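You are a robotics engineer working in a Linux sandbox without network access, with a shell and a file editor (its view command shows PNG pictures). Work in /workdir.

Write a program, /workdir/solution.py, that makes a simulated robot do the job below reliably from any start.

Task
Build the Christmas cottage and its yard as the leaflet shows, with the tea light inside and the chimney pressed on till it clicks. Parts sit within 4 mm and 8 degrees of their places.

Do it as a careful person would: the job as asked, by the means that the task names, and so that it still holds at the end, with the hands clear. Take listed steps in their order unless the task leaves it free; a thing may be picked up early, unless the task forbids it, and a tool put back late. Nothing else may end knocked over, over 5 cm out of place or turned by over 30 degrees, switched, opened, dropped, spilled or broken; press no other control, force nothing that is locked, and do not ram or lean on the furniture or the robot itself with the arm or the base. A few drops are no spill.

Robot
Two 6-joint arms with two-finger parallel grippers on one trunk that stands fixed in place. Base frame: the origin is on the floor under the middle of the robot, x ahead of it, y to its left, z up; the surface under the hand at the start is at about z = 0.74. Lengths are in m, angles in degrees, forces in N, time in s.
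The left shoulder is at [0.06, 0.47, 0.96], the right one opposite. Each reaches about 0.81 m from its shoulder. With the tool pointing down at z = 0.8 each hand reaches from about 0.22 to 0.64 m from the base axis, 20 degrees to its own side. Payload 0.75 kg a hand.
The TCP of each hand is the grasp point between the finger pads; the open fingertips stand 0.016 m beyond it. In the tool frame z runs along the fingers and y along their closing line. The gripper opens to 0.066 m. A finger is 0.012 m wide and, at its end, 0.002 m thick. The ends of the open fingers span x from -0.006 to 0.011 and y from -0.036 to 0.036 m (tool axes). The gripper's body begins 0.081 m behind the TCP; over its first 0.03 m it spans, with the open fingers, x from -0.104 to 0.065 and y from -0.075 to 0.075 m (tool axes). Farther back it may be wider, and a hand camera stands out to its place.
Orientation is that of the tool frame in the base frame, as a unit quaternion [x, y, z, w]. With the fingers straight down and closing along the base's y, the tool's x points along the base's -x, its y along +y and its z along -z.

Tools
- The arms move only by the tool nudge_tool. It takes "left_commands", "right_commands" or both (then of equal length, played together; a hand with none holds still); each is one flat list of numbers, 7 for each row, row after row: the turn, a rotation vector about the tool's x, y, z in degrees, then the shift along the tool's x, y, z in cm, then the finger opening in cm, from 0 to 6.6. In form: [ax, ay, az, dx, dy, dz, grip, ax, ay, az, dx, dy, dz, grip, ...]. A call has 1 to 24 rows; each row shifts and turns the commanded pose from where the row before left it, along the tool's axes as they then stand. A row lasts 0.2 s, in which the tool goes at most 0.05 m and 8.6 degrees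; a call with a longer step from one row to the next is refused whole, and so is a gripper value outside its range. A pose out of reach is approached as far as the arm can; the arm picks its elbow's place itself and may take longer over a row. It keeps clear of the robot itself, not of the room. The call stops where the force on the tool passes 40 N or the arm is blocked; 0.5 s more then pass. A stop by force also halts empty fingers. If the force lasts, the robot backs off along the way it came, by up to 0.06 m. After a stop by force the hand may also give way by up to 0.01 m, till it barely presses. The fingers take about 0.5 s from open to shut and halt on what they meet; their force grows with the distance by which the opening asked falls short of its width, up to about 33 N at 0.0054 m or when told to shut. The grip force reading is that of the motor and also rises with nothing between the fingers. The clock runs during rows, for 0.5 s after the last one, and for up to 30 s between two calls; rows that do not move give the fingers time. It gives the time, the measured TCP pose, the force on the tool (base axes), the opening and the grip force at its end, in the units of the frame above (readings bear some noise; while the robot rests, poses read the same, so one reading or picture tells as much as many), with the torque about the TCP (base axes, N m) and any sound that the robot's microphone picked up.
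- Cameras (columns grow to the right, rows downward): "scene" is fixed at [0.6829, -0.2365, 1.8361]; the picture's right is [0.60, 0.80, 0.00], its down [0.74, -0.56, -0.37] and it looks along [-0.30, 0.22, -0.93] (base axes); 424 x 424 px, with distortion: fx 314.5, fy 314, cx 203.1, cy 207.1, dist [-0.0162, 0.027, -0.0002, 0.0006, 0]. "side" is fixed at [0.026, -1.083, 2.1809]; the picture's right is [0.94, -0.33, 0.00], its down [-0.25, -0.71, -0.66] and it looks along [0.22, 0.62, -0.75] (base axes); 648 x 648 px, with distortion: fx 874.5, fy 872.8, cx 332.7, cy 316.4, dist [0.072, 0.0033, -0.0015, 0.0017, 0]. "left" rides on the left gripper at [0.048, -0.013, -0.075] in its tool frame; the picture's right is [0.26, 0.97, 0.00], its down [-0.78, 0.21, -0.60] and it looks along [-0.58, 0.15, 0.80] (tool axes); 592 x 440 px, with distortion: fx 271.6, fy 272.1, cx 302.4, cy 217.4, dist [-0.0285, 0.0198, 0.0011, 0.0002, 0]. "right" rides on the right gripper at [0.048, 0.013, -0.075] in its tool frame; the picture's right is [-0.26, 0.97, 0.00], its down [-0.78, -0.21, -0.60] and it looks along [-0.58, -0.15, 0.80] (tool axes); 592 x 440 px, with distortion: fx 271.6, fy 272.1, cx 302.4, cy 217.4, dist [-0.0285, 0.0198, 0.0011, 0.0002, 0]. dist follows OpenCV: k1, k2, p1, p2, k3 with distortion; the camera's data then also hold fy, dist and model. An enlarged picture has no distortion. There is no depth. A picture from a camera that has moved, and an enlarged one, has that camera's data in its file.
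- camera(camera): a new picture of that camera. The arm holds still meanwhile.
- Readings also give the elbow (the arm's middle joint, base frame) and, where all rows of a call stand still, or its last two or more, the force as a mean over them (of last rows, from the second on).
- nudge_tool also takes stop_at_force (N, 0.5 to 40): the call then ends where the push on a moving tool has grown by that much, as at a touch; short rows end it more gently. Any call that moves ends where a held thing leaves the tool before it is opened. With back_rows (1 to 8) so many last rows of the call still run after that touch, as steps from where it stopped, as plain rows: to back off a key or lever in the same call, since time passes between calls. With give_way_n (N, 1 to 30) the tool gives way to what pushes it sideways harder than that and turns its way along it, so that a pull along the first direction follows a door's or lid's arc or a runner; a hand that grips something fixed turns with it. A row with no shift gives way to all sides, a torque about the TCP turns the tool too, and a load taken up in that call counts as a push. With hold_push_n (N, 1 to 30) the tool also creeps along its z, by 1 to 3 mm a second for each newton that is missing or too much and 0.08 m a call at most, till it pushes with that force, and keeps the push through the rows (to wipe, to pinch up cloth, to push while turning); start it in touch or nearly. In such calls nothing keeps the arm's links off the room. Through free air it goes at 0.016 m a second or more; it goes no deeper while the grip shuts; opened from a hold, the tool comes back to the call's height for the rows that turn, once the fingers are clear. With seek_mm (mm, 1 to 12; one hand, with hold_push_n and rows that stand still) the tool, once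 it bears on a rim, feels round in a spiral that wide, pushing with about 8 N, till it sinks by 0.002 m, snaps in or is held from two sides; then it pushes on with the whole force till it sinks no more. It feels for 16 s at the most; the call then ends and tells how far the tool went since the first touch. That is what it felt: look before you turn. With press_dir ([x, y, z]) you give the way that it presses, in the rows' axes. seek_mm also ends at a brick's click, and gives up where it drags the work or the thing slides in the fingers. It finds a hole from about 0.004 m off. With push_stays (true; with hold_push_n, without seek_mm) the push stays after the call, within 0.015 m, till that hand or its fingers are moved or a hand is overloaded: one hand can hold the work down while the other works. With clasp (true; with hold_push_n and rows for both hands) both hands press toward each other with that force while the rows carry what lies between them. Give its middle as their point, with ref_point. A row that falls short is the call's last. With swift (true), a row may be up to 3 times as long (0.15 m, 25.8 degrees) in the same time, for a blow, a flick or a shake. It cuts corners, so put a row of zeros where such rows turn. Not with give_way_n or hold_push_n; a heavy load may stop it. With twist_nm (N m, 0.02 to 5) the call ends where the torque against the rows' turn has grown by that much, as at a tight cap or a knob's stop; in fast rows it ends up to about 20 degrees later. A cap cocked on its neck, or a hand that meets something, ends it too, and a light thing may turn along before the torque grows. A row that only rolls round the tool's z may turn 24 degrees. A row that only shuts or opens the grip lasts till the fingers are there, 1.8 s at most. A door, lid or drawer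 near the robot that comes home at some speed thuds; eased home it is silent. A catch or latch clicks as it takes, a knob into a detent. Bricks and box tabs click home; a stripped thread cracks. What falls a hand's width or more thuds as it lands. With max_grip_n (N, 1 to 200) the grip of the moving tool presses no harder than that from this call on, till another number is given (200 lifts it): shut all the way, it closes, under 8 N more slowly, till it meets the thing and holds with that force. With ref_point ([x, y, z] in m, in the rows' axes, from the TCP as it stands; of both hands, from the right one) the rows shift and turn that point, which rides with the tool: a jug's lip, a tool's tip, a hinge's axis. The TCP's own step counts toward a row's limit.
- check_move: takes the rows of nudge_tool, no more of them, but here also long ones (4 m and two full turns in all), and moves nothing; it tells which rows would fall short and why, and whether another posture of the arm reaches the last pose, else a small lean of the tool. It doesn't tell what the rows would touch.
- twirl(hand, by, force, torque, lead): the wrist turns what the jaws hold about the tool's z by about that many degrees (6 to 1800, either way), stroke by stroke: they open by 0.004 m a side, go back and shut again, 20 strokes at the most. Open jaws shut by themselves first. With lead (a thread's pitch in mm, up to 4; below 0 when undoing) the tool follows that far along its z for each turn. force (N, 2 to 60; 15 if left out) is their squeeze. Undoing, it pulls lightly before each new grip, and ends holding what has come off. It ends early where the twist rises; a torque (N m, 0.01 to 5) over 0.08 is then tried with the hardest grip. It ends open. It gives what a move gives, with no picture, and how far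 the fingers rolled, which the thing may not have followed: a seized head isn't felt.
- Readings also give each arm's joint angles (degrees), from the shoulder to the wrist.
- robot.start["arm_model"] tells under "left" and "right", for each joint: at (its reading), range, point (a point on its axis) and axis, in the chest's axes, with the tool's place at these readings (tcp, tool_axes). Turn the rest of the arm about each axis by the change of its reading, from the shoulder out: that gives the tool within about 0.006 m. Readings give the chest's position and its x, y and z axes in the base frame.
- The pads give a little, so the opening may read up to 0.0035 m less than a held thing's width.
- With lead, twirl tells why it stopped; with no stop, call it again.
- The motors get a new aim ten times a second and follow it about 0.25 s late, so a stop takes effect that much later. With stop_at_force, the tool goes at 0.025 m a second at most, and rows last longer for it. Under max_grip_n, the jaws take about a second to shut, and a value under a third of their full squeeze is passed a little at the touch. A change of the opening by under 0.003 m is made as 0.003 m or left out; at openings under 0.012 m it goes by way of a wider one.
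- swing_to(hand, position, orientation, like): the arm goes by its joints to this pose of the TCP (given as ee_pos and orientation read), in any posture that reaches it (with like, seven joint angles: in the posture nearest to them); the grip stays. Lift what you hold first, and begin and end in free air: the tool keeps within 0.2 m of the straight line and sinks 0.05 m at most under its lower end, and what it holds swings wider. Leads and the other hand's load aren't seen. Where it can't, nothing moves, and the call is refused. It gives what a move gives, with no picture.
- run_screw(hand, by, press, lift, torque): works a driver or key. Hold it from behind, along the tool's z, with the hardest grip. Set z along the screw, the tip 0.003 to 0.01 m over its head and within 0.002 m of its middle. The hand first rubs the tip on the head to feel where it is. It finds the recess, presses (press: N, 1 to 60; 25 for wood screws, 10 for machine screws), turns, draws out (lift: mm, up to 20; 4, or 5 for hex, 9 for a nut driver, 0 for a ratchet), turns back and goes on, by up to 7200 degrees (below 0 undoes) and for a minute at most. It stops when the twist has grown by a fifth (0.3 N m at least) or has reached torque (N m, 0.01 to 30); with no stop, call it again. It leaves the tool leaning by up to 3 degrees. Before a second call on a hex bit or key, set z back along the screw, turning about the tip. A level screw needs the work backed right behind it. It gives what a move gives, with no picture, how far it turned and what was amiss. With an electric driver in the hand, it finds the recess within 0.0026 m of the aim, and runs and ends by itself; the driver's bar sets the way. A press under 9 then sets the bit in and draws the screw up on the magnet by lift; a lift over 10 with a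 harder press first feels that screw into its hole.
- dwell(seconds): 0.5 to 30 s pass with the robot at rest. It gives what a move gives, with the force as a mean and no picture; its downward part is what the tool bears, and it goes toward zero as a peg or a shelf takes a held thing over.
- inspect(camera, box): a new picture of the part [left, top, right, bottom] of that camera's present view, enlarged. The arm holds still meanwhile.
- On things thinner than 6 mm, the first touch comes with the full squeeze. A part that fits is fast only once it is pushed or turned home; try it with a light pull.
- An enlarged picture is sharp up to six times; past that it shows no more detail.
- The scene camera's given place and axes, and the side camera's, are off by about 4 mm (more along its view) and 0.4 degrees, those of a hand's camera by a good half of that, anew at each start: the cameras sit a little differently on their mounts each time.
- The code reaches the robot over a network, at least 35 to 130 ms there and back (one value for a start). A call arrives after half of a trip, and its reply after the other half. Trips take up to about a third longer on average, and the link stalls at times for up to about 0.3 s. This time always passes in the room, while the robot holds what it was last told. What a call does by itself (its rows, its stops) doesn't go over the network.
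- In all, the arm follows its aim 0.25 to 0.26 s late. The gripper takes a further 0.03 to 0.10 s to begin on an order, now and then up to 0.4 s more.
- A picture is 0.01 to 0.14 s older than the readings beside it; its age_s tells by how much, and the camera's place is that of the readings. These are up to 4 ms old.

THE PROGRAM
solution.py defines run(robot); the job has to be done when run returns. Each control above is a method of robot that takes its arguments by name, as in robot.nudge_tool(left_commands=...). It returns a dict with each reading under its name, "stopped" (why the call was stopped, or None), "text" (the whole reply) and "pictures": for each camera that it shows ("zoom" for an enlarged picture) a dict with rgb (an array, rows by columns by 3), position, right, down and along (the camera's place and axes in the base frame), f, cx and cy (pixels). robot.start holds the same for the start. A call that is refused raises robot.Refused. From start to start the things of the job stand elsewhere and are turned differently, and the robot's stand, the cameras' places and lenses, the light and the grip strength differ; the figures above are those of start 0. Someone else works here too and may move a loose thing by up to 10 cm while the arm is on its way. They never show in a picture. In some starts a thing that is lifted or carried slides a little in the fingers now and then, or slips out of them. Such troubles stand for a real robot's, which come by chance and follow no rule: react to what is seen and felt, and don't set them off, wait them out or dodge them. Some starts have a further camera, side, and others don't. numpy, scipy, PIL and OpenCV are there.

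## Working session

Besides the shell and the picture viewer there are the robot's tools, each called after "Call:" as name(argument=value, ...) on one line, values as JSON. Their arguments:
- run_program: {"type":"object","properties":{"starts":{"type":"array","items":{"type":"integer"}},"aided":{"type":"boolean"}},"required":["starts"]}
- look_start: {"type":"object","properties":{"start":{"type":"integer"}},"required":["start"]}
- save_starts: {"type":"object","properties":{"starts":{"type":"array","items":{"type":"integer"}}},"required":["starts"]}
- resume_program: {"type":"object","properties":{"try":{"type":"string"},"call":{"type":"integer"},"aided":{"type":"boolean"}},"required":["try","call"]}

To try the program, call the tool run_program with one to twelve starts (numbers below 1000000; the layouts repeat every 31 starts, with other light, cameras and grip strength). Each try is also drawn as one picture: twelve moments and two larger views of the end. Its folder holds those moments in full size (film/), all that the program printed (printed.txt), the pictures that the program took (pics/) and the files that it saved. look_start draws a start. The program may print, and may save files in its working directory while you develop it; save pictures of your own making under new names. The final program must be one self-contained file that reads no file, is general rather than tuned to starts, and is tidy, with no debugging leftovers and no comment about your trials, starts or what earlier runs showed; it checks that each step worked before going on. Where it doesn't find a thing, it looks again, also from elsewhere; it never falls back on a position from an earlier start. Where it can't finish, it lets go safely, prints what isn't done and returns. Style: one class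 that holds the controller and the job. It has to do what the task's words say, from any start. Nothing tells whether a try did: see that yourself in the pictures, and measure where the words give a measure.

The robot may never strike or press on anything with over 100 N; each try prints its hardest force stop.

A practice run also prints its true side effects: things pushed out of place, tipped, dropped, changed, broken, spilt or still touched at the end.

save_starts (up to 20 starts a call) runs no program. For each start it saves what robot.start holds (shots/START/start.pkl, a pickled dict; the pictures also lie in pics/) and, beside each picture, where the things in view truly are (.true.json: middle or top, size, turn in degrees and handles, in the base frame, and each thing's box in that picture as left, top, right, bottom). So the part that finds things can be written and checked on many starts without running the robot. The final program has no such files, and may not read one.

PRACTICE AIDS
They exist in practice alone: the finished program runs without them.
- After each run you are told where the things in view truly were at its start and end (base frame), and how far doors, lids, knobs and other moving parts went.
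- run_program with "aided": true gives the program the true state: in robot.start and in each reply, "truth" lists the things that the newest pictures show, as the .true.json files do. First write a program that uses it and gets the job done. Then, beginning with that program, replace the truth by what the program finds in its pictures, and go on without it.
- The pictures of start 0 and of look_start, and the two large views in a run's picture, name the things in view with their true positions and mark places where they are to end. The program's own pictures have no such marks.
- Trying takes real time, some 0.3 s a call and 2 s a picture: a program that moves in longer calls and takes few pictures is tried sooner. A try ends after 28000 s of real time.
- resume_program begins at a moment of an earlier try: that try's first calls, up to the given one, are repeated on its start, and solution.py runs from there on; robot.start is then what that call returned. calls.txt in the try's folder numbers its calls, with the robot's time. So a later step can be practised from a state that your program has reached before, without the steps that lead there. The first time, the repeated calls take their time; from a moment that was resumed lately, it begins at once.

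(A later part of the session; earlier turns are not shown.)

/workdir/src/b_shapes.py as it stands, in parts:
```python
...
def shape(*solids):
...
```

```bash
cd /workdir && cat src/f_find.py
```

```text
    # ------------------------------------------------------------ finding the kit

    def family(self, item):
        """The item and all that stands on it."""
        return [item] + [member for other in self.things.values() if other.parent is item for member in self.family(other)]

    def relocate(self, item, frame, spread, parent=None):
        """Notes that the item, with all that stands on it, is somewhere else."""
        members, change = self.family(item), frame @ inverse(item.pose)
        self.put(item, frame, spread, parent)
        for member in members[1:]:
            self.put(member, change @ member.pose, SEATED, member.parent)

    def measure_table(self, shot):
        """Finds the table's edges, and so the wall to its left and the laden side table to its right."""
        proof = evidence(shot.views[0], [thing("backdrop", flat(550, 0, 520))])
        row, column, plain = cells(proof, TABLE_GRID)
        cost = proof.cost[row, column]
        green = plain & (cost[..., MATERIAL["table"]] < np.minimum(cost[..., MATERIAL["hand"]], 1.4))
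        green = ndimage.binary_opening(green, iterations=3)
        (right, top), (left, _) = np.percentile(TABLE_GRID[green][:, 1:] / MM, [0.5, 99.5], axis=0)
        near = np.percentile(TABLE_GRID[0, green.argmax(1)[green.any(1)], 0], 20) / MM
        self.fixed = [fixture(box("table", (near, 1200), (right, left), (top - 30, top))),
                      fixture(box("snow", (0, 1200), (left + 18, left + 100), (top - 30, top + 600), False)), BENCH,
                      fixture(box("hand", (near - 100, 1200), (right - 600, right - 20), (top - 30, top), False)),
                      fixture(box("hand", (near - 100, 1200), (right - 600, right - 130), (top, top + 120), False))]

    def measure_leaflet(self, shots):
        """Rules out the space in which the leaflet stands: the largest patch of the table that is hidden in all shots."""
        seen, bare = np.zeros((2,) + TABLE_GRID.shape[:2], bool)
        for shot in shots:
            proof = evidence(self.aimed(shot).views[0], self.others())
            row, column, plain = cells(proof, TABLE_GRID)
            seen |= plain
            bare |= plain & (proof.cost[row, column, MATERIAL["table"]] < 1.2)
        inside = (outside(self.fixed[0].shape.solids[0], TABLE_GRID - 0.02 * Z + 0.05 * Y) < 0) & (TABLE_GRID[..., 1] > -0.2)
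        hidden = seen & inside & ~ndimage.binary_opening(bare, iterations=2) & (TABLE_GRID[..., 0] < 0.9)
        labels, count = ndimage.label(ndimage.binary_opening(hidden, np.ones((9, 9))))
        if count:
            patch = TABLE_GRID[labels == 1 + np.bincount(labels.ravel())[1:].argmax()] / MM
            foot = patch[patch[:, 0] < patch[:, 0].min() + 120]
            foot = foot[ConvexHull(foot[:, :2]).vertices]
            self.fixed.append(fixture(solid("hand", [point + [x, y, z] for point in foot for y in (-15, 15)
                                                     for x, z in ((-8, 0), (80, 320), (300, 320), (300, 0))], False)))

    def options(self, item, shots, near=None, reach=0.16):
        """Where the shots' colours suggest that a thing is: anywhere on the table, or near a point."""
        members, table = self.family(item), self.fixed[0].shape.solids[0]
        proofs = [evidence(view, self.others(*members)) for shot in shots for view in self.aimed(shot).views[1:] or shot.views]
        region = np.c_[table.low[:2], np.minimum(table.high[:2], [0.62 if item.kind in BOARDS else 0.82, 1])]
        if near is not None:
            region = np.clip(near[:2], region[:, 0], region[:, 1])[:, None] + [-reach, reach]
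        boards = [] if item.kind in BOARDS else [self.things[name] for name in BOARDS]
        scale, distinct = np.array([1, 1, 2, 0.04, 0.04, 0.04]), []
        for option in likely_poses(proofs, members, self.fixed[:1] + boards, region, stances(item.kind), -1 if boards else -0.2):
            borne = outside(table, carry(option.pose, item.shape.middle) * [1, 1, 0] + [0, 0.01, TABLE_TOP - 0.015]) < 0
            if borne and option.share > 0.1 and all(norm(difference(item.kind, option.pose, other.pose) * scale) > 0.015 for other in distinct):
                distinct.append(option)
        return distinct

    def find_board(self, item, shots, near=None):
        """Finds the base, the rack or the board; the edges of it and of what stands on it tell which way round it is."""
        options, best = self.options(item, shots, near), Record(share=0.6, pose=None)
        turned = [option.pose @ flat(0, 0, 0, yaw) for option in options[:2] for yaw in (90, 180, 270)]
        before = item.pose
        for frame in [option.pose for option in options[:4]] + turned + [option.pose for option in options[4:12]]:
            self.relocate(item, frame, ROUGHLY)
            fits = [self.fit(shot, self.family(item)) for shot in shots]
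            share = sum(fit.found.sum() for fit in fits) / (sum(fit.seen.sum() for fit in fits) + 30)
            if share > best.share:
                best = Record(share=share, pose=frame)
            if share > 0.72:
                break
        item.sure = best.pose is not None
        self.relocate(item, best.pose if item.sure else before, ROUGHLY)
        if item.sure:
            self.observe_all(shots, self.family(item))

    def overview(self, *corners):
        """The scene camera's picture, enlarged round these points of the table, or else over each half of it."""
        shot = self.shoot("scene")
        for points in [corners] if corners else [[(x, y * side, 0.76) for x in (0.26, 0.76) for y in (-0.1, 0.6)] for side in (1, -1)]:
            self.enlarge(shot, np.array(points))
        return shot

    def outlook(self, index):
        """Pictures of the whole table from the scene camera and from both hands, which look from elsewhere each time."""
        for arm in self.arms.values():
            x, y, distance, elevation, azimuth = OUTLOOKS[index % len(OUTLOOKS)]
            side = SIDE[arm.hand]
            tool = eye_pose(arm, np.array([x, y * side, 0.75]), distance, elevation, -azimuth * side)
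            if arm.synced:
                self.travel(arm, tool)
            else:
                self.swing(arm, tool)
        return [self.overview(), *map(self.shoot, SIDE)]

    def spot(self, item, shots, wrong=()):
        """Notes where a loose part most likely is, leaving out the places where it was looked for in vain."""
        options = [option for option in self.options(item, shots) if option.share > 0.2
                   and all(norm(carry(option.pose, item.shape.middle) - place) > 0.04 for place in wrong)]
        self.relocate(item, options[0].pose if options else NOWHERE, spread_of(5, 10))
        return bool(options)

    def survey(self):
        """Finds the table, the boards with their stock, and roughly the loose parts."""
        for arm in self.arms.values():
            self.calibrate(arm)
        for name in BOARDS + LOOSE:
            item = self.add(name, name, NOWHERE, SEATED)
            for member, kind, place in STOCK.get(name, ()):
                self.add(member, kind, NOWHERE @ flat(*place), SEATED, item)
        first = self.overview()
        for index in range(len(OUTLOOKS)):
            shots = self.outlook(index)
            if not self.fixed:
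                self.measure_table(shots[0])
            for name in BOARDS:
                if not self.things[name].sure:
                    self.find_board(self.things[name], shots)
            if all(self.things[name].sure for name in BOARDS):
                break
        else:
            raise Trouble("the base, the rack or the board can't be found")
        self.observe_all(shots)
        self.measure_table(self.aimed(shots[0]))
        shots += [first] + self.outlook(index + 1)
        self.observe_all(shots[-3:])
        self.measure_leaflet(shots)
        for name in LOOSE:
            self.spot(self.things[name], shots)

    def pinpoint(self, item):
        """Looks closely from two sides at where a part is thought to be, and finds just how it lies there."""
        target, shots, axis = middle_of(item), [], None
        box_around = target + lattice(*[(step * (item.shape.radius + 0.02), 1) for step in np.eye(3)]) * [1, 1, 0.6]
        for _ in range(2):
            arm = self.watch_from([view for arm in self.arms.values() if not arm.load
                                   for view in self.viewpoints(arm, [item], target, 0.14 + item.shape.radius, axis, elevation=45)])
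            if arm:
                shots.append(self.shoot(arm.hand))
                self.observe_all(shots[-1:])
                axis = np.cross(Z, target - self.enlarge(shots[-1], box_around).views[0].pose[:3, 3])
        shots.append(self.overview(*box_around))
        views, best = [shot.views[-1] for shot in shots], Record(merit=0.9, pose=None)
        options = self.options(item, shots, target, 0.05)
        for option in options[:5] + [Record(pose=item.pose, share=0.35, score=options[0].score if options else 1)]:
            upright = option.pose[2, 2] > 0.9999
            spread = spread_of((4, 4, 1), (0.7, 0.7, 5)) if upright else spread_of((4, 4, 2), 8)
            fit = align(views, self.others(item), [moved(item, option.pose)], spread, np.zeros(6), (16, 10, 6, 4))
            share = fit.found[0] / (fit.seen[0] + 10)
            merit = share + option.share * option.score / (options or [option])[0].score
            self.note("%.2f/%.2f/%.2f" % (option.share, option.score * 1e3, share))
            if merit > best.merit and share > 0.3:
                best = Record(merit=merit, pose=twisted(option.pose, fit.change))
        item.sure = best.pose is not None
        if item.sure:
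            self.relocate(item, best.pose, spread_of(2, 3))
        return shots

    def locate(self, item):
        """Finds a part unless its pose is known: first where it was, then all over the table."""
        wrong = []
        for index in range(len(OUTLOOKS) + 2):
            if not item.sure and item.pose[2, 3] > 0:
                wrong.append(middle_of(item))
                self.pinpoint(item)
            if item.sure:
                return
            shots = self.outlook(index)
            self.observe_all(shots)
            self.spot(item, shots, wrong[1:])
        raise Trouble(f"the {item.name} can't be found")

    def look(self, arms, focus, close=None):
        """Corrects the estimate by these hands' pictures, enlarged round some points if they are given.

        A thing of the focus that doesn't show well where it is expected is looked for around there. Gives those not found.
        """
        shots = [self.shoot(arm.hand) if close is None else self.enlarge(self.shoot(arm.hand), close) for arm in arms]
        shares = self.observe_all(shots)
        for item in focus:
            if self.seek(shots, item):
                shares.update(self.observe_all(shots, self.family(item)))
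        return [item.name for item in focus if shares.get(item.name, 1) < 0.5]

    def seek(self, shots, item):
        """Tries the ways in which a thing may have slid, and takes one that fits the shots clearly better, if any."""
        members, (pivot, twists) = self.family(item), self.leeway(item)
        others = self.others(*members)

        def fitted(twist):
            change = twisted(pivot, twist) @ inverse(pivot)
            first, *borne = (moved(member, change @ member.pose) for member in members)
            root = 2.5 * lever((first.pose - pivot)[:3, 3]) @ twists
            fit = align([self.aimed(shot).views[0 if item.kind in BOARDS else -1] for shot in shots], others + borne, [first],
                        root @ root.T + spread_of(0.4, 0.2), np.zeros(6), (12, 7, 4, 2.5) if twist.any() else (4, 2.5))
            return Record(pose=twisted(first.pose, fit.change), found=fit.found[0], share=(fit.found[0] + 15) / (fit.seen[0] + 20))

        if fitted(np.zeros(6)).share > (0.86 if item.holder else 0.74):
            return False
        for shot in shots:
            if len(shot.views) == 1 and item.kind not in BOARDS:
                self.enlarge(shot, skin_of(item))
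        present = fitted(np.zeros(6))
        fits = [fitted(size * twist) for twist in twists.T for size in (-16, -12, -8, -4, 4, 8, 12, 16)
                if abs(size) * norm(twist * np.repeat([1, 2 * item.shape.radius], 3)) > 2.5 * MM]
        best = max((fit for fit in [present] + fits if fit.found >= present.found),
                   key=lambda fit: fit.share - norm((fit.pose - item.pose)[:3, 3]) / 0.5)
        self.note("%.2f>%.2f" % (present.share, best.share))
        if best.share < max(present.share + 0.12 / len(shots), 0.55):
            return False
        change = twisted(item.pose, difference(item.kind, item.pose, best.pose)) @ inverse(item.pose)
        for member in members:
            member.pose = change @ member.pose
        if item.holder:
            item.hold = inverse(item.holder.tool) @ item.pose
        self.unsettle(item, 2)
        return True

    def leeway(self, item):
        """A pivot, and as columns the twists about it by which a thing may slide a little, in the fingers or where it stands."""
        if not item.holder:
            spread = spread_of((1, 1, 0), (0, 0, 0.4)) if item.kind in BOARDS else spread_of(0.7, 1)
            return pose(None, item.pose[:3, 3]), np.sqrt(spread)
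        closing = item.holder.tool[:3, 1]
        level = unit(np.cross(closing, Z))
        return (pose(None, carry(item.holder.tool, PADS)),
                both(np.c_[level, closing, np.cross(level, closing)]) @ np.sqrt(spread_of((1, 0.2, 1), (0.5, 1.5, 0.5))))

    def unsettle(self, item, size):
        """Allows for a thing's having slid by about that many millimetres."""
        pivot, twists = self.leeway(item)
        axes = item.holder.tool[:3, :3] if item.holder else np.eye(3)
        root = size * both(axes.T) @ lever((item.pose - pivot)[:3, 3]) @ twists
        self.loosen(item, root @ root.T)

    def doubt(self):
        """Allows for the boards' having been nudged, and for the arms' being less well known than was thought."""
        for name in BOARDS:
            self.unsettle(self.things[name], 3)
        for arm in self.arms.values():
            self.spread[arm.slot, arm.slot] += 0.02 * ARM_SPREAD
```

```bash
cd /workdir && python -c "
import cv2,numpy as np
a=cv2.imread('runs/029_start42/see/077.jpg');b=cv2.imread('runs/029_start42/see/078.jpg');print(a.shape,b.shape)
cv2.imwrite('v/a.png',np.hstack([a[:b.shape[0]],b]))"; cat src/c_vision.py
```

```text
(440, 1184, 3) (444, 592, 3)
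# ---------------------------------------------------------------- seeing

def view_of(picture):
    """A picture with its camera's data. The pose's axes are right, down and along."""
    left, _, right = np.linalg.svd(np.array([picture["right"], picture["down"], picture["along"]]).T)
    return Record(rgb=np.asarray(picture["rgb"], np.float32), pose=pose(left @ right, picture["position"]),
                  focal=np.array([picture["f"], picture.get("fy", picture["f"])]),
                  centre=np.array([picture["cx"], picture["cy"]]), dist=np.array(picture["dist"]) if "dist" in picture else None,
                  size=np.array(np.shape(picture["rgb"])[1::-1]), hands=[])


def project(view, points):
    local = (points - view.pose[:3, 3]) @ view.pose[:3, :3]
    plane = local[..., :2] / np.maximum(local[..., 2:], 1e-4)
    if view.dist is not None:
        k1, k2, p1, p2, k3 = view.dist
        x, y = plane[..., 0], plane[..., 1]
        r = np.minimum(x * x + y * y, 2.5)
        gain = 1 + r * (k1 + r * (k2 + r * k3))
        plane = np.stack([x * gain + 2 * p1 * x * y + p2 * (r + 2 * x * x),
                          y * gain + 2 * p2 * x * y + p1 * (r + 2 * y * y)], -1)
    return plane * view.focal + view.centre


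def in_view(view, pixels, border=2):
    return np.all((pixels >= border) & (pixels <= view.size - 1 - border), -1)


def colours_at(image, pixels):
    """Interpolated colours at an array of pixels with at least two leading dimensions."""
    rows = np.ascontiguousarray(np.clip(pixels, -9, 9999).reshape(len(pixels), -1, 2), np.float32)
    return cv2.remap(image, rows, None, cv2.INTER_LINEAR,
                     borderMode=cv2.BORDER_REPLICATE).reshape(pixels.shape[:-1] + image.shape[2:])


def cast(things, eye, rays):
    """How far each ray goes, and the material that it meets (-1 for none)."""
    depth, material = np.full(len(rays), np.inf), np.full(len(rays), -1)
    for item in things:
        toward = carry(item.pose, item.shape.middle) - eye
        passing = np.flatnonzero(toward @ toward - (rays @ toward) ** 2 < (item.shape.radius + 0.003) ** 2)
        if not len(passing):
            continue
        origin, local = carry(inverse(item.pose), eye), rays[passing] @ item.pose[:3, :3]
        toward = item.shape.middles - origin
        near = (toward ** 2).sum(1)[:, None] - (toward @ local.T) ** 2 < item.shape.radii[:, None] ** 2
        for index in np.flatnonzero(near.any(1)):
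            body, chosen = item.shape.solids[index], passing[near[index]]
            slope = body.planes[:, :3] @ local[near[index]].T
            reach = -(body.planes[:, :3] @ origin + body.planes[:, 3])[:, None] / np.where(np.abs(slope) < 1e-9, 1e-9, slope)
            enter = np.where(slope < 0, reach, -np.inf).max(0)
            leave = np.where(slope >= 0, reach, np.inf).min(0)
            hit = (enter < leave) & (enter > 0) & (enter < depth[chosen])
            depth[chosen[hit]], material[chosen[hit]] = enter[hit], body.material
    return depth, material


def outline(view, things, targets, spacing=4.0):
    """Points on the targets' visible edges, with the colours to be expected on their two sides."""
    eye, found = view.pose[:3, 3], []
    for index, item in enumerate(targets):
        model = item.shape
        sight = carry(inverse(item.pose), eye) - model.points
        front = [(face * sight).sum(1) > 0 for face in model.faces]
        seen = model.length * norm(np.cross(model.along, unit(sight))) * view.focal[0] / norm(sight)
        keep = (front[0] != front[1]) & (model.lot * spacing < seen)
        found.append(np.c_[carry(item.pose, model.points[keep]), model.along[keep] @ item.pose[:3, :3].T,
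                           model.material[keep], np.full(keep.sum(), index)])
    found = np.vstack(found)
    found = found[in_view(view, project(view, found[:, :3]), 4) & ((found[:, :3] - eye) @ view.pose[:3, 2] > 0.02)]
    points, own = found[:, :3], found[:, 6].astype(int)
    distance, rays = norm(points - eye), unit(points - eye)
    across = unit(np.cross(rays, found[:, 3:6]))
    step = 1.2 / view.focal[0] * across
    depth, material = cast(things + view.hands, eye, unit(np.vstack([rays - step, rays + step, rays - 3 * step, rays + 3 * step, rays])))
    depth, material = depth.reshape(5, -1), material.reshape(5, -1)
    expected, unknown = PALETTE[material[:2]], material[:2] <= 0
    if unknown.any():
        expected[unknown] = colours_at(view.rgb, project(view, eye + rays + [-6 * step, 6 * step]))[unknown]
    contrast = np.log(expected[1] + 20) - np.log(expected[0] + 20)
    below = project(view, points - 0.01 * Z)
    side, top = colours_at(view.rgb, np.array([below, 2 * project(view, points) - below])).sum(2) if len(points) else (0, 0)
    keep = ((material[:2] == own).any(0) & ((material[:4] > 0) | (depth[:4] > distance + 5 * MM)).all(0)
            & (norm(contrast) > 0.12 + 0.3 * unknown.any(0)) & (depth[4] > distance - 1.5 * MM)
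            & ~(np.isin(material[:2], SHADED).any(0) & (side > 0.87 * top)))
    points = points - np.outer(own == MATERIAL["hole"], Z * 1.2 * MM)
    pixel = np.maximum(distance / view.focal[0], np.isin(own, BRISTLY) * MM)
    return Record(points=points[keep], across=across[keep], pixel=pixel[keep], contrast=contrast[keep],
                  step=(expected[1] - expected[0])[keep], owner=found[keep, 7].astype(int))


def edge_slopes(edges, targets, directions):
    """How far the targets' twists take each edge point along a direction of its own."""
    origins = np.array([item.pose[:3, 3] for item in targets])[edges.owner]
    slopes = np.zeros((len(origins), len(targets), 6))
    slopes[np.arange(len(origins)), edges.owner] = np.c_[directions, np.cross(edges.points - origins, directions)]
    return slopes.reshape(len(origins), 6 * len(targets))


def hue_of(colours):
    return colours - colours.mean(-1, keepdims=True)


def agreement(steps, contrast, strictness):
    """The part of each step of colour that goes the way of the contrast, less a share of the rest."""
    agreeing = (steps * unit(contrast)).sum(-1)
    return agreeing - strictness * np.sqrt(np.maximum((steps ** 2).sum(-1) - agreeing ** 2, 0))


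def find_edges(view, edges, reach):
    """For each edge point: how many pixels across it the picture's edge lies, and how sure that is.

    An edge counts if it has the expected contrast, or else, as the light may undo that, the expected change of hue.
    """
    pixels = project(view, edges.points)
    stride = project(view, edges.points + edges.across * edges.pixel[:, None]) - pixels
    sideways = stride[:, ::-1] * [1, -1]
    offsets = np.arange(-np.ceil(reach) - 4, np.ceil(reach) + 4.1, 0.5)
    grid = (pixels[:, None, None] + offsets[:, None, None] * stride[:, None, None]
            + np.array([-1.2, 0, 1.2])[:, None] * sideways[:, None, None])
    profile = colours_at(view.rgb, grid).mean(2)
    slope = 2 * ndimage.gaussian_filter1d(profile, 1.8, axis=1, order=1, mode="nearest")
    relative = slope / (ndimage.gaussian_filter1d(profile, 3, axis=1, mode="nearest") + 20)
    contrast = edges.contrast[:, None]
    hue = hue_of(contrast)
    strength = np.clip([agreement(relative, contrast, 0.4) / (0.14 * norm(contrast)),
                        (agreement(hue_of(relative), hue, 0.4) - 0.004) / (0.14 * norm(hue) + 0.01) * (norm(hue) > 0.05)], 0, 1)
    rise = np.array([(slope * unit(edges.step)[:, None]).sum(2), norm(slope + hue_of(slope))])
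    peak = (rise >= np.roll(rise, 1, 2)) & (rise > np.roll(rise, -1, 2)) & (np.abs(offsets) <= reach)
    share = np.clip(rise / np.maximum((rise * peak).max(2, keepdims=True), 1e-6), 0, 1)
    strength[1] *= 0.7
    merit = peak * strength * np.sqrt(share) * np.exp(-(offsets / reach) ** 2)
    way, rows = merit.max(2).argmax(0), np.arange(len(pixels))
    best = np.clip(merit[way, rows].argmax(1), 1, len(offsets) - 2)
    low, top, high = (rise[way, rows, best + shift] for shift in (-1, 0, 1))
    offset = offsets[best] + 0.25 * np.clip((high - low) / np.maximum(2 * top - low - high, 1e-6), -1, 1)
    return offset, strength[way, rows, best] ** 2 * (merit[way, rows, best] > 0.1) * in_view(view, pixels, 3)


def align(views, others, targets, spread, start, reaches):
    """Twists the targets, within their joint covariance, till their edges lie on the pictures' edges.

    Gives the twists, their new covariance, and for each target how many edge points were to be seen and found.
    """
    stiffness, change = linalg.block_diag(np.linalg.inv(spread), 1 / 0.3 ** 2), np.r_[start, 0]
    for reach in reaches:
        placed = [moved(item, twisted(item.pose, twist)) for item, twist in zip(targets, change[:-1].reshape(-1, 6))]
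        rows = [np.zeros((0, len(change) + 3))]
        for view in views:
            edges = outline(view, others + placed, placed)
            if len(edges.points):
                slopes = edge_slopes(edges, placed, edges.across / edges.pixel[:, None])
                offset, sure = find_edges(view, edges, reach)
                rows.append(np.c_[slopes, np.sign(edges.step.sum(1)), offset + slopes @ change[:-1], sure, edges.owner])
        rows = np.vstack(rows)
        slopes, (offset, sure, owner) = rows[:, :-3], rows[:, -3:].T
        for width in np.geomspace(reach, max(reach / 4, 1.0), 5):
            weight = sure / (1 + ((offset - slopes @ change) / width) ** 2) ** 2 / (1.5 * width) ** 2
            system = slopes.T @ (slopes * weight[:, None]) + stiffness
            change = np.linalg.solve(system, slopes.T @ (weight * offset))
    hits = (sure > 0.1) & (np.abs(offset - slopes @ change) < 1.6)
    seen, found = (np.bincount(owner.astype(int), weights, len(targets)) for weights in (None, hits))
    return Record(change=change[:-1], spread=np.linalg.inv(system)[:-1, :-1], seen=seen, found=found)


def search(view, others, targets, spread, trials=3000):
    """The targets' twists, within their joint covariance, at which their edges agree best with the picture."""
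    edges = outline(view, others + targets, targets)
    if len(edges.points) < 6:
        return np.zeros(len(spread))
    edges = Record(**{name: values[::len(edges.points) // 250 + 1] for name, values in vars(edges).items()})
    root = np.linalg.cholesky(spread)
    slopes = edge_slopes(edges, targets, edges.across / edges.pixel[:, None]) @ root
    power, axes = np.linalg.eigh(slopes.T @ slopes / len(slopes))
    sizes = np.sqrt(np.maximum(power[-6:], 1e-9))
    axes, pixels = root @ axes[:, -6:] / sizes, project(view, edges.points)
    rates = np.stack([project(view, edges.points + MM * axis) - pixels for axis in np.eye(3)], -1) / MM
    drift = np.stack([edge_slopes(edges, targets, rates[:, row]) @ axes for row in (0, 1)], 1)
    stride = np.einsum("nij,nj->ni", rates, edges.across * edges.pixel[:, None])
    spans, best, step = 3 * sizes, np.zeros((1, 6)), np.inf
    while step > 2 and spans.max() > 3:
        step = 2.0
        while np.prod(2 * (spans // step) + 1) * len(best) > trials:
            step *= 1.1
        tries = (best[:, None] + lattice(*zip(np.eye(6) * step, (spans // step).astype(int)))).reshape(-1, 6)
        image = np.log(cv2.GaussianBlur(view.rgb, (0, 0), 0.7 * step) + 20)
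        places = pixels + (drift @ tries.T).transpose(2, 0, 1)
        rise = colours_at(image, places + 1.2 * step * stride) - colours_at(image, places - 1.2 * step * stride)
        scores = np.clip(agreement(rise, edges.contrast, 0.7) / (0.6 * norm(edges.contrast)), 0, 1).mean(1)
        best = tries[np.argsort(-scores * np.exp(-norm(tries / sizes) ** 2 / 80))[:4]]
        spans = np.minimum(spans, 0.7 * step)
    return axes @ best[0]


def lattice(*steps):
    """All sums of whole multiples of some twists, each given as (twist, greatest multiple)."""
    counts = np.meshgrid(*[np.arange(-count, count + 1) for _, count in steps])
    return sum(count.reshape(-1, 1) * np.asarray(twist) for count, (twist, _) in zip(counts, steps))


def spread_of(shift, angle):
    """A covariance, from millimetres and degrees (each one number or one for each axis)."""
    return np.diag(np.r_[np.ones(3) * shift * MM, np.ones(3) * angle * DEG] ** 2)



# ---------------------------------------------------------------- finding things by their colours

HUE_AXES = np.array([[0.333, 0.333, 0.333], [0.707, 0, -0.707], [-0.408, 0.816, -0.408]], np.float32)
BEARINGS = unit(Rotation.create_group("I").apply([0.3, 0.15, 1]))


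def evidence(view, things, step=2):
    """For each material: how much better it explains each pixel than the known things do, from -1 to 1."""
    pixels = np.stack(np.meshgrid(*[np.arange(0.0, size, step) for size in view.size]), -1)
    lens = np.array([[view.focal[0], 0, view.centre[0]], [0, view.focal[1], view.centre[1]], [0, 0, 1]])
    plane = cv2.undistortPoints(pixels.reshape(-1, 1, 2), lens, view.dist)[:, 0]
    depth, material = (values.reshape(pixels.shape[:2]) for values in
                       cast(things + view.hands, view.pose[:3, 3], unit(np.c_[plane, np.ones(len(plane))]) @ view.pose[:3, :3].T))
    colour, palette = np.log(cv2.GaussianBlur(view.rgb, (0, 0), 0.8)[::step, ::step] + 20), np.log(PALETTE + 20, dtype=np.float32)
    green = np.where(material > 0, colour @ [-1, 2, -1], -1)
    table = np.median(colour[green > np.percentile(green[material > 0], 82)], axis=0)
    colour, palette = (colour - table + palette[MATERIAL["table"]]) @ HUE_AXES.T, palette @ HUE_AXES.T
    light, warmth, verdure = (colour[..., axis, None] - palette[:, axis] for axis in range(3))
    tinge = (warmth ** 2 + verdure ** 2) / (0.025 + 0.15 * norm(palette[:, 1:])) ** 2
    own_light, own_tinge = (np.take_along_axis(values, np.maximum(material, 0)[..., None], -1)[..., 0] for values in (light, tinge))
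    plain = (material > 0) * np.exp(-own_tinge / 2 - (own_light / 0.4) ** 2)
    shade = ndimage.gaussian_filter(plain * own_light, 15) / (ndimage.gaussian_filter(plain, 15) + 0.02)
    cost = np.log1p(((light - shade[..., None]) / 0.22) ** 2 + tinge)
    known = np.full(depth.shape, 2.2)
    for index in np.unique(material[material > 0]):
        known = np.where(ndimage.maximum_filter(material == index, 5), np.minimum(known, cost[..., index]), known)
    gain = np.clip(known[..., None] - cost, -1, 1)
    gain[cost[..., MATERIAL["hand"]] < known] *= 0.2
    return Record(view=view, step=step, gain=gain.astype(np.float16), cost=cost[..., :MATERIAL["table"] + 1].copy(),
                  depth=np.where(ndimage.maximum_filter(material == 0, 7) | (material < 0), 0, depth))


def cells(proof, points):
    """Where points lie in the evidence, and whether they are in plain view there."""
    pixels = project(proof.view, points)
    column, row = np.moveaxis((np.clip(pixels, 0, proof.view.size - 2) / proof.step + 0.5).astype(int), -1, 0)
    return row, column, in_view(proof.view, pixels) & (norm(points - proof.view.pose[:3, 3]) < proof.depth[row, column] + 0.01)


def surface_of(members, most=400):
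    """Samples of some things' surface about its middle, in the first one's frame, and from which bearings they show."""
    members = [moved(member, inverse(members[0].pose) @ member.pose) for member in members]
    rows = np.vstack([np.c_[carry(member.pose, rows[:, :3]), rows[:, 3:6] @ member.pose[:3, :3].T, rows[:, 6]]
                      for member in members for rows in [member.shape.patches]])
    marks = np.cumsum(norm(rows[:, 3:6]) ** 0.5)
    chosen, counts = np.unique(np.searchsorted(marks, np.linspace(0, marks[-1], most)), return_counts=True)
    points, areas = rows[chosen, :3], rows[chosen, 3:6] * (counts / norm(rows[chosen, 3:6]) ** 0.5 * marks[-1] / most)[:, None]
    bare = [(cast(members, eye, unit(points - eye))[0] > norm(points - eye) - 2 * MM) | (areas @ eye < 0) for eye in 2 * BEARINGS]
    middle = np.average(points, 0, norm(areas))
    return Record(middle=middle, points=points - middle, areas=areas, material=rows[chosen, 6].astype(int), bare=np.array(bare))


def fitness(proofs, surface, turns, places, every=1, least=-1):
    """For each pose of a surface: the area that speaks for it less that which speaks against, and all that shows."""
    points = surface.points[::every] @ turns.transpose(0, 2, 1) + places[:, None]
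    scores, areas = 0, 0
    for proof in proofs:
        toward = np.einsum("nij,ni->nj", turns, unit(proof.view.pose[:3, 3] - places))
        row, column, plain = cells(proof, points)
        area = np.maximum(toward @ surface.areas[::every].T, 0) * (plain & surface.bare[(toward @ BEARINGS.T).argmax(1), ::every])
        scores = scores + (area * np.maximum(proof.gain[row, column, surface.material[::every]], least)).sum(1)
        areas = areas + area.sum(1)
    return scores, areas


def ground(supports, points):
    """The height of the table or the board under each point."""
    height = np.zeros(points.shape[:-1])
    for item in supports:
        top, local = item.shape.solids[0], carry(inverse(item.pose), points)[..., :2]
        over = np.all((local > top.low[:2]) & (local < top.high[:2]), -1)
        height = np.maximum(height, over * (item.pose[2, 3] + top.high[2]))
    return height


def likely_poses(proofs, members, supports, region, stances, least):
    """The most likely poses of a thing that rests somewhere in a region, best first, each with its score."""
    random, model, surface = np.random.default_rng(0), members[0].shape, surface_of(members)
    skin = model.skin[np.r_[np.unique((model.skin @ BEARINGS.T).argmax(0)), 0:len(model.skin):len(model.skin) // 30]]
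    skin, pace = skin - surface.middle, max(model.radius / 6, 6 * MM)

    def rated(turns, spots, sinks, every=1):
        spots = np.c_[spots, np.zeros(len(spots))]
        points = skin @ turns.transpose(0, 2, 1) + spots[:, None]
        floor = ground(supports, spots)
        spots[:, 2] = (ground(supports, points) - points[..., 2]).max(1) - sinks
        scores, areas = fitness(proofs, surface, turns, spots, every, least)
        perched = np.where(turns[:, 2, 2] > 0.9999, 0.012, spots[:, 2] - floor)
        return spots, scores - 5 * perched * np.abs(scores), scores / (areas + 1e-9)

    grid = np.stack(np.meshgrid(*[np.arange(low, high, pace) for low, high in region], [0], indexing="ij"), -1).squeeze(2)
    grid[..., 2] = ground(supports, grid) + min(-skin[:, 2].min(), 0.025)
    rough, _ = fitness(proofs, surface, np.tile(np.eye(3), (grid.size // 3, 1, 1)), grid.reshape(-1, 3), 8, 0)
    rough = ndimage.gaussian_filter(rough.reshape(grid.shape[:2]), 1).ravel()
    found, grid, faint = [], grid.reshape(-1, 3)[:, :2], 0.3 * rough.max()
    for _ in range(10):
        if rough.max() <= faint:
            break
        peak = grid[rough.argmax()]
        rough[norm(grid - peak) < 2.6 * pace] = 0
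        turns, sinks = (np.repeat(values, 8, 0) for values in stances)
        spots = peak + random.normal(size=(len(turns), 2)) * pace
        scores = rated(turns, spots, sinks, 4)[1].reshape(-1, 8)
        ranking = np.argsort(-scores.max(1))
        best = np.union1d(ranking[:8], ranking[stances[0][ranking, 2, 2] > 0.9999][:2])
        best, rows = 8 * best + scores[best].argmax(1), 24 * np.arange(len(best))
        for scale in np.geomspace(1.2, 0.12, 9):
            turns, spots, sinks = (np.repeat(values[best], 24, 0) for values in (turns, spots, sinks))
            noise = random.normal(size=(len(turns), 5)) * scale * (np.arange(len(turns)) % 24 > 0)[:, None]
            noise[:, 2:4] *= turns[:, 2:, 2] < 0.9999
            turns, spots = Rotation.from_rotvec(noise[:, 2:] * 12 * DEG).as_matrix() @ turns, spots + noise[:, :2] * pace
            places, scores, shares = rated(turns, spots, sinks, 2 if scale > 0.4 else 1)
            best = rows + scores.reshape(-1, 24).argmax(1)
        found += [Record(pose=pose(turns[row], places[row] - turns[row] @ surface.middle), score=scores[row], share=shares[row])
                  for row in best]
    return sorted(found, key=lambda option: -option.score)Traceback (most recent call last):
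  File "<string>", line 4, in <module>
    cv2.imwrite('v/a.png',np.hstack([a[:b.shape[0]],b]))
                          ~~~~~~~~~^^^^^^^^^^^^^^^^^^^^
    return _nx.concatenate(arrs, 1, dtype=dtype, casting=casting)
           ~~~~~~~~~~~~~~~^^^^^^^^^^^^^^^^^^^^^^^^^^^^^^^^^^^^^^^
ValueError: all the input array dimensions except for the concatenation axis must match exactly, but along dimension 0, the array at index 0 has size 440 and the array at index 1 has size 444
```

View /workdir/v/a.png

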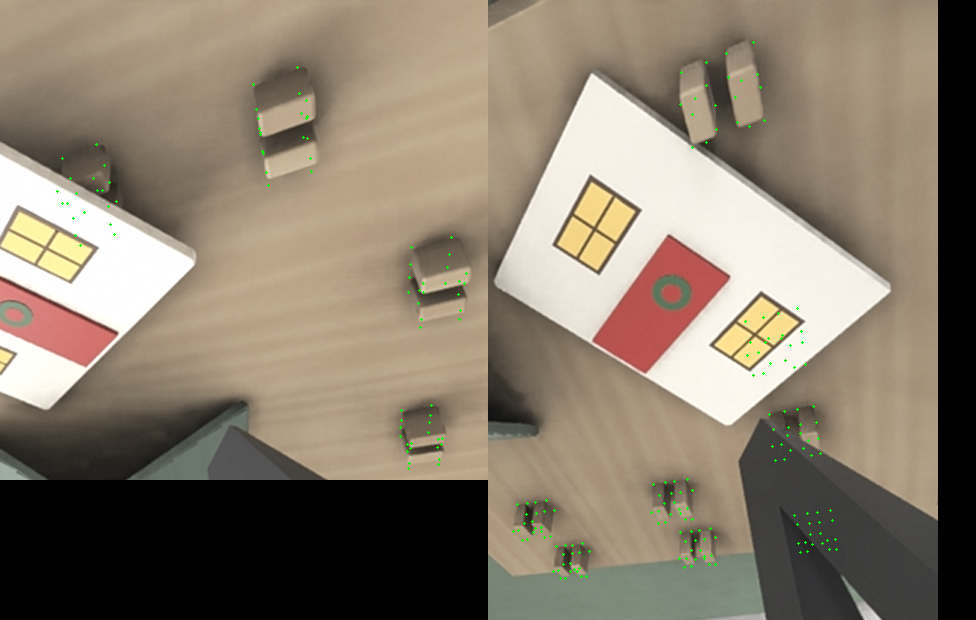

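```bash
cd /workdir && cat > dev/show <<'EOF'
#!/usr/bin/env python3
# usage: show OUT COLS HEIGHT file...
import sys,cv2,numpy as np
out,cols,h=sys.argv[1],int(sys.argv[2]),int(sys.argv[3])
ims=[cv2.imread(f) for f in sys.argv[4:]]
ims=[cv2.resize(i,None,fx=h/i.shape[0],fy=h/i.shape[0],interpolation=cv2.INTER_AREA)[:h] for i in ims]
ims=[np.pad(i,((0,h-i.shape[0]),(0,2),(0,0))) for i in ims]
rows=[np.hstack(ims[i:i+cols]) for i in range(0,len(ims),cols)]
w=max(r.shape[1] for r in rows)
cv2.imwrite(out,np.vstack([np.pad(r,((0,2),(0,w-r.shape[1]),(0,0))) for r in rows]))
EOF
chmod +x dev/show; dev/show v/a.png 2 400 runs/029_start42/see/07[78].jpg
```

```text
(no output)
```

View /workdir/v/a.png

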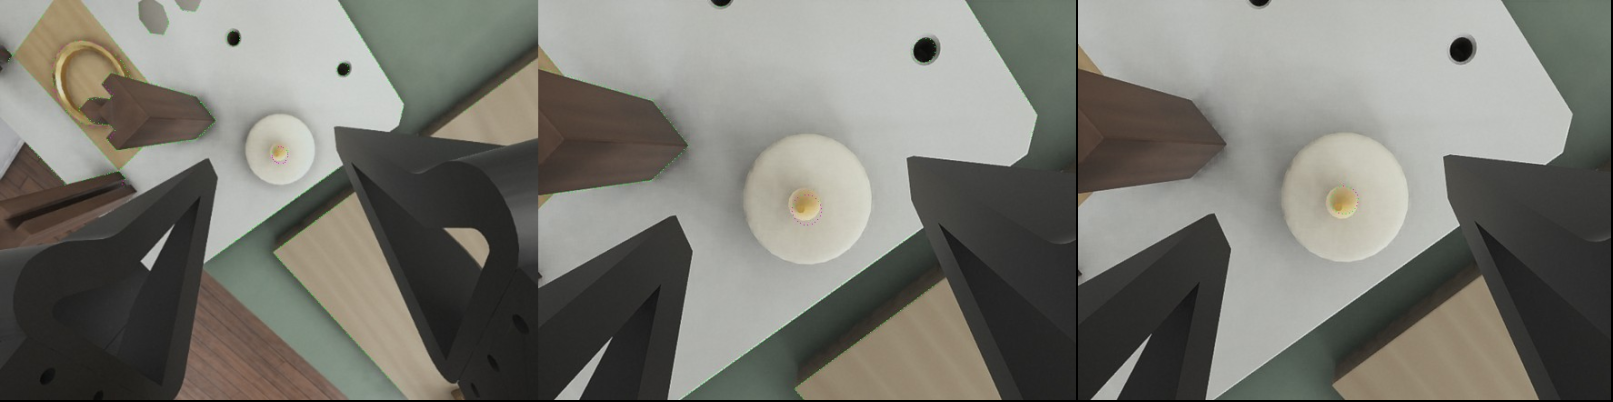

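```bash
cd /workdir && cat src/b_shapes.py
```

```text
# ---------------------------------------------------------------- shapes, in millimetres

COLOURS = {
    "hand": (56, 56, 56), "table": (110, 122, 110), "board": (148, 132, 112), "snow": (198, 198, 198),
    "floor": (189, 167, 134), "stone": (153, 148, 142), "hole": (33, 33, 33), "brass": (174, 150, 108),
    "walnut": (87, 68, 59), "pane": (165, 136, 82), "door": (98, 46, 40), "slate": (91, 102, 94),
    "pine": (150, 128, 98), "wax": (200, 198, 188), "flame": (190, 162, 100), "brick": (152, 87, 74),
    "iron": (65, 63, 63), "tip": (52, 52, 52), "green": (62, 78, 64), "pink": (139, 98, 96), "red": (102, 54, 52),
    "board side": (84, 73, 63), "snow side": (122, 122, 121),
}
MATERIAL = {name: index for index, name in enumerate(COLOURS)}
PALETTE = np.array(list(COLOURS.values()), float)
BRISTLY = [MATERIAL[name] for name in ("green", "pink", "red")]
SHADED = [MATERIAL[name] for name in ("board side", "snow side")]


def solid(material, corners, traced=True):
    """A convex body: its bounding planes, its triangles, and points along its edges."""
    corners = np.asarray(corners, float) * MM
    hull = ConvexHull(corners)
    _, first, face = np.unique(np.round(hull.equations, 6) + 0.0, axis=0, return_index=True, return_inverse=True)
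    planes, marks = hull.equations[first], []
    for index, triangle in enumerate(hull.simplices):
        for corner, other in enumerate(hull.neighbors[index]):
            if other > index and face[other] != face[index]:
                start, end = corners[np.delete(triangle, corner)]
                length = norm(end - start)
                count = int(np.ceil(length / (1.5 * MM)))
                marks += [np.r_[start + (end - start) * (step + 0.5) / count, (end - start) / length,
                                planes[face[index], :3], planes[face[other], :3], length / count,
                                MATERIAL[material]] for step in range(count)]
    low, high = corners.min(0), corners.max(0)
    return Record(material=MATERIAL[material], planes=planes, corners=corners[hull.vertices], low=low, high=high,
                  middle=(low + high) / 2, radius=norm(corners - (low + high) / 2).max(), marks=np.array(marks),
                  triangles=corners[hull.simplices], normals=hull.equations[:, :3], area=hull.area, traced=traced)


def outside(body, points):
    """About how far points lie outside a convex body."""
    return (points @ body.planes[:, :3].T + body.planes[:, 3]).max(-1)


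def patches(solids, count=240):
    """Samples of the outer surface, as rows of: point, normal times area, material."""
    rows, random, whole = [], np.random.default_rng(0), sum(body.area for body in solids)
    for body in solids:
        number = max(int(count * body.area / whole), 4)
        sizes = np.cumsum(norm(np.cross(*np.diff(body.triangles, axis=1).transpose(1, 0, 2))))
        chosen = np.searchsorted(sizes, (np.arange(number) + 0.5) / number * sizes[-1])
        points = np.einsum("nk,nkd->nd", random.dirichlet(np.ones(3), number), body.triangles[chosen])
        bare = np.all([outside(other, points + 0.05 * MM * body.normals[chosen]) > 0 for other in solids], 0)
        rows.append(np.c_[points, body.normals[chosen] * body.area / number, np.full(number, body.material)][bare])
    return np.vstack(rows)


def box(material, xs, ys, zs, traced=True):
    return solid(material, [(x, y, z) for x in xs for y in ys for z in zs], traced)


def lathe(material, profile, x=0.0, y=0.0, sides=24, traced=True):
    """A body of revolution, from (radius, height) pairs."""
    angles = (np.arange(sides) + 0.5) * 2 * np.pi / sides
    return solid(material, [(x + r * np.cos(a), y + r * np.sin(a), z) for r, z in profile for a in angles], traced)


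def ball(material, radius, height):
    return lathe(material, [(radius * np.cos(a), height + radius * np.sin(a)) for a in np.arange(-80, 81, 16) * DEG])


def peg(radius, x=0.0, material="pine"):
    return lathe(material, [(radius - 1, -12), (radius, -11), (radius, 0)], x, sides=16)


def bore(radius, x, y):
    return lathe("hole", [(radius, 0), (radius, 0.1)], x, y, sides=16)


def socket(x, y):
    return box("hole", (x - 5.2, x + 5.2), (y - 5.2, y + 5.2), (0, 0.1))


def slab(material, outline, thickness):
    """A flat body, from its outline in x and z."""
    return solid(material, [(x, side * thickness / 2, z) for x, z in outline for side in (-1, 1)])


def shape(*solids):
    marks = np.vstack([body.marks for body in solids if body.traced] or [np.zeros((0, 14))])
    skin = np.vstack([body.corners for body in solids] + [body.marks[:, :3] for body in solids])
    skin = skin[np.unique(np.round(skin / (3 * MM)), axis=0, return_index=True)[1]]
    middle = (skin.min(0) + skin.max(0)) / 2
    return Record(solids=solids, points=marks[:, 0:3], along=marks[:, 3:6], faces=(marks[:, 6:9], marks[:, 9:12]),
                  length=marks[:, 12], material=marks[:, 13].astype(int),
                  lot=np.arange(len(marks)) * 0.6180339887 % 1, skin=skin, middle=middle,
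                  radius=norm(skin - middle).max(), middles=np.array([body.middle for body in solids]),
                  radii=np.array([body.radius for body in solids]), patches=patches(solids))


def plate(material, outline, thickness):
    """A board. Its sides are mostly in shade, and only the edges of its top are sharp."""
    return (solid(material, [(x, y, z) for x, y in outline for z in (-0.1, 0)]),
            solid(material + " side", [(x, y, z) for x, y in outline for z in (-thickness, -0.1)], False))


def window(x, z, width=16.6, height=24.6):
    return [box(material, (x - width / 2 + rim, x + width / 2 - rim), (-depth, depth),
                (z - height / 2 + rim, z + height / 2 - rim)) for material, rim, depth in (("iron", 0, 2.1), ("pane", 1, 2.2))]


def flange(xs, ys):
    """A strip beside a post's groove, whose mouth flares."""
    return solid("walnut", [(x, y, z) for x in xs for y in ys for z in (0, 65)]
                 + [(np.sign(x) * max(abs(x), 4.4), np.sign(y) * max(abs(y), 4.4), 70) for x in xs for y in ys])


def tree(colour, radius, height):
    return shape(peg(3.5), lathe("pine", [(11, 0), (11, 13.5)]), lathe("pine", [(2, 13.5), (2, 18.5)], sides=6),
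                 lathe(colour, [(radius, 18.5), (1.5, height)]))


SOCKETS = [(-53, -2), (53, -2), (53, 72), (-53, 72)]
YARD_HOLES = {"green tree": (-103, 62), "pink tree": (-100, -20), "red tree": (103, 55),
              "snowman": (92, -35), "lamp": (-35, -48)}
BOARD_HOLES = {"green tree": (-90, 95), "pink tree": (-5, 95), "red tree": (80, 95),
               "snowman": (-15, 0), "lamp": (-90, 0)}
CLIPS = [(-105, -50), (-25, -50), (25, -50), (105, -50), (-109, 10), (-61, 10), (-109, 85), (-61, 85)]
OUTLINE = [(sx * x, sy * y) for x, y in ((130, 94), (122, 102)) for sx in (-1, 1) for sy in (-1, 1)]
SQUARE = [(x, y) for x in (-135, 135) for y in (-140, 140)]
STONE = [(10.3 * np.sin(a), -8 * np.cos(a)) for a in np.arange(7) * 2 * np.pi / 7]

FINGER = np.array([(x, y, z) for xs, ys, z in (((-3, 10), (-0.5, 2.5), 17.5), ((-19, 24), (2, 21), -32),
                                               ((-26, 33), (3, 29), -58), ((-22, 28), (3, 29), -90))
                   for x in xs for y in ys])
FINGERTIP = np.array([(-1.2, 0, 17.2), (8.8, 0, 17.2), (-1.2, 1.4, 17.2), (8.8, 1.4, 17.2),
                      (-17.3, 4.2, -30), (22.3, 4.2, -30), (-17.3, 19.8, -30), (18.75, 19.8, -30)])


def fingertip(side):
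    body = solid("tip", FINGERTIP * [1, side, 1])
    body.marks = body.marks[body.marks[:, 2] > -24 * MM]
    return shape(body)


SHAPES = {
    "finger": shape(solid("hand", FINGER, False)),
    "other finger": shape(solid("hand", FINGER * [1, -1, 1], False)),
    "fingertip": fingertip(1), "other fingertip": fingertip(-1),
    "palm": shape(box("hand", (-28, 30), (-76, 76), (-135, -81), False),
                  box("hand", (-106, -28), (-25, 25), (-165, -88), False),
                  box("hand", (-35, 35), (-36, 36), (-240, -135), False)),
    "lens": shape(box("hand", (30, 67), (-29, 29), (-102, -68), False)),
    "forearm": shape(box("hand", (-32, 32), (-32, 32), (-330, 30), False)),
    "backdrop": shape(box("table", (-900, 900), (-900, 900), (200, 220), False)),
    "base": shape(
        *plate("snow", OUTLINE, 20),
        box("floor", (-44, 44), (7, 63), (0, 0.1)),
        lathe("brass", [(23.5, 0), (23.5, 5)], 0, 35),
        *[solid("stone", [(x + u, y + v, z) for u, v in STONE for z in (0, 0.1)])
          for x, y in ((2, -20), (-2, -42), (2, -64), (-2, -86))],
        *[socket(x, y) for x, y in SOCKETS],
        *[bore(3.8, x, y) for x, y in YARD_HOLES.values()],
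        *[bore(3.4, x, -86) for x in (-86, -30, 30, 86)]),
    "rack": shape(*plate("board", SQUARE, 18), *[socket(x, -110) for x in (-100, -34, 32, 98)],
                  *[box("board", (x - 5, x + 5), (y + 2.4 * side, y + 8.4 * side), (0, 15), False)
                    for x, y in CLIPS for side in (-1, 1)]),
    "board": shape(*plate("board", SQUARE, 18),
                   *[bore(3.8, x, y) for x, y in BOARD_HOLES.values()],
                   *[bore(3.4, x, y) for x in (47, 103) for y in (-50, -105)]),
    "post": shape(box("walnut", (-9, 4), (-9, 4), (0, 70)), flange((4, 9), (-9, -2.4)), flange((-9, -2.4), (4, 9)),
                  flange((2.4, 9), (2.4, 9)), box("pine", (-4.9, 4.9), (-4.9, 4.9), (-15, 0))),
    "gable": shape(slab("snow", [(-32.2, 0), (32.2, 0), (32.2, 83), (0, 108.2), (-32.2, 83)], 4),
                   *window(0, 37), *window(0, 77.7, 13.6, 13.6)),
    "window wall": shape(box("snow", (-48, 48), (-2, 2), (0, 70)),
                         *[body for x in (-28, 0, 28) for body in window(x, 37)]),
    "door wall": shape(box("snow", (-48, 48), (-2, 2), (0, 70)), box("door", (-11, 11), (-2.5, 2.5), (1.5, 47.5)),
                       *[body for x in (-29, 29) for body in window(x, 37)]),
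    "roof": shape(*[solid("slate", [(x, side * y, z) for x in (-70, 70) for y, z in ((58.4, 0), (60.6, 3.5), (0, 50.7), (0, 45.5))])
                    for side in (-1, 1)],
                  box("walnut", (-70, 70), (-7, 7), (45.5, 60.5)), lathe("pine", [(3.5, 60.5), (3.5, 71.5), (2.5, 72.5)], sides=16)),
    "chimney": shape(lathe("brick", [(8.5, 0), (8.5, 26.5)]), lathe("snow", [(10.5, 26.5), (10.5, 31)]),
                     lathe("hole", [(4, -0.1), (4, 0)], sides=12, traced=False)),
    "tea light": shape(lathe("wax", [(19, 0), (19, 18)]),
                       lathe("flame", [(3, 18), (4.3, 24), (1, 36)], sides=12)),
    "green tree": tree("green", 17.6, 105), "red tree": tree("red", 15.8, 85), "pink tree": tree("pink", 15.6, 68),
    "snowman": shape(peg(3.5), ball("snow", 16, 15), ball("snow", 11.5, 38), lathe("red", [(10.5, 28), (10.5, 32)]),
                     lathe("iron", [(11, 47), (11, 49)]), lathe("iron", [(7, 49), (7.5, 60)])),
    "lamp": shape(peg(3.5, material="iron"), lathe("iron", [(8, 0), (7, 12), (3, 18)]),
                  lathe("iron", [(2.7, 18), (2.7, 60.2)], sides=12), lathe("flame", [(6, 60.2), (8.2, 76.2)]),
                  lathe("iron", [(9.5, 76.2), (9.5, 78.4), (1.5, 85)])),
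    "fence": shape(*[box("pine", (x - 4.25, x + 4.25), (-4.25, 4.25), (0, 36)) for x in (-28, 28)],
                   *[slab("pine", [(x - 3.4, 2), (x + 3.4, 2), (x + 3.4, 28.6), (x, 34.3), (x - 3.4, 28.6)], 5.7) for x in (-14, 0, 14)],
                   *[box("pine", (-36, 36), (-1.2, 1.2), (z - 2, z + 2)) for z in (9, 22.4)],
                   peg(3, -28), peg(3, 28)),
}


def thing(kind, frame, name=None):
    return Record(kind=kind, name=name or kind, shape=SHAPES[kind], pose=frame)


def fixture(body):
    """A part of the room. Only the points of other things are tried against it."""
    return Record(kind="room", name="room", pose=np.eye(4), shape=Record(
        solids=[body], skin=body.corners, middle=body.middle, radius=body.radius, middles=body.middle[None],
        radii=np.array([body.radius])))


def moved(item, frame):
    return Record(kind=item.kind, name=item.name, shape=item.shape, pose=frame)


def fingers(tool, opening):
    return [thing("finger", tool @ pose(None, Y * opening / 2)),
            thing("other finger", tool @ pose(None, -Y * opening / 2))]


def arm_things(hand, tool, opening):
    """The fingers, the palm, the forearm and the camera of an arm whose tool is there."""
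    wrist = tool[:3, 3] - HAND * tool[:3, 2]
    joints = joints_for(hand, tool)
    elbow = shoulder(hand) if joints is None else chain(hand, joints)[1][2]
    return fingers(tool, opening) + [thing("palm", tool), thing("forearm", pose(tip_over(Z, unit(wrist - elbow)), wrist)),
                                     thing("lens", tool)]


def gap(first, second, limit):
    """About how far apart two groups of things are, up to a limit."""
    for one in first:
        for other in second:
            if (norm(carry(one.pose, one.shape.middle) - carry(other.pose, other.shape.middle))
                    > one.shape.radius + other.shape.radius + limit):
                continue
            for hull, probe in ((one, other), (other, one)):
                points = carry(inverse(hull.pose) @ probe.pose, probe.shape.skin)
                low, high = points.min(0), points.max(0)
                for body in hull.shape.solids:
                    if np.all(low < body.high + limit) and np.all(high > body.low - limit):
                        near = points[np.all((points < body.high + limit) & (points > body.low - limit), 1)]
                        if len(near):
                            limit = min(limit, outside(body, near).min())
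                            if limit <= 0:
                                return limit
    return limit
```

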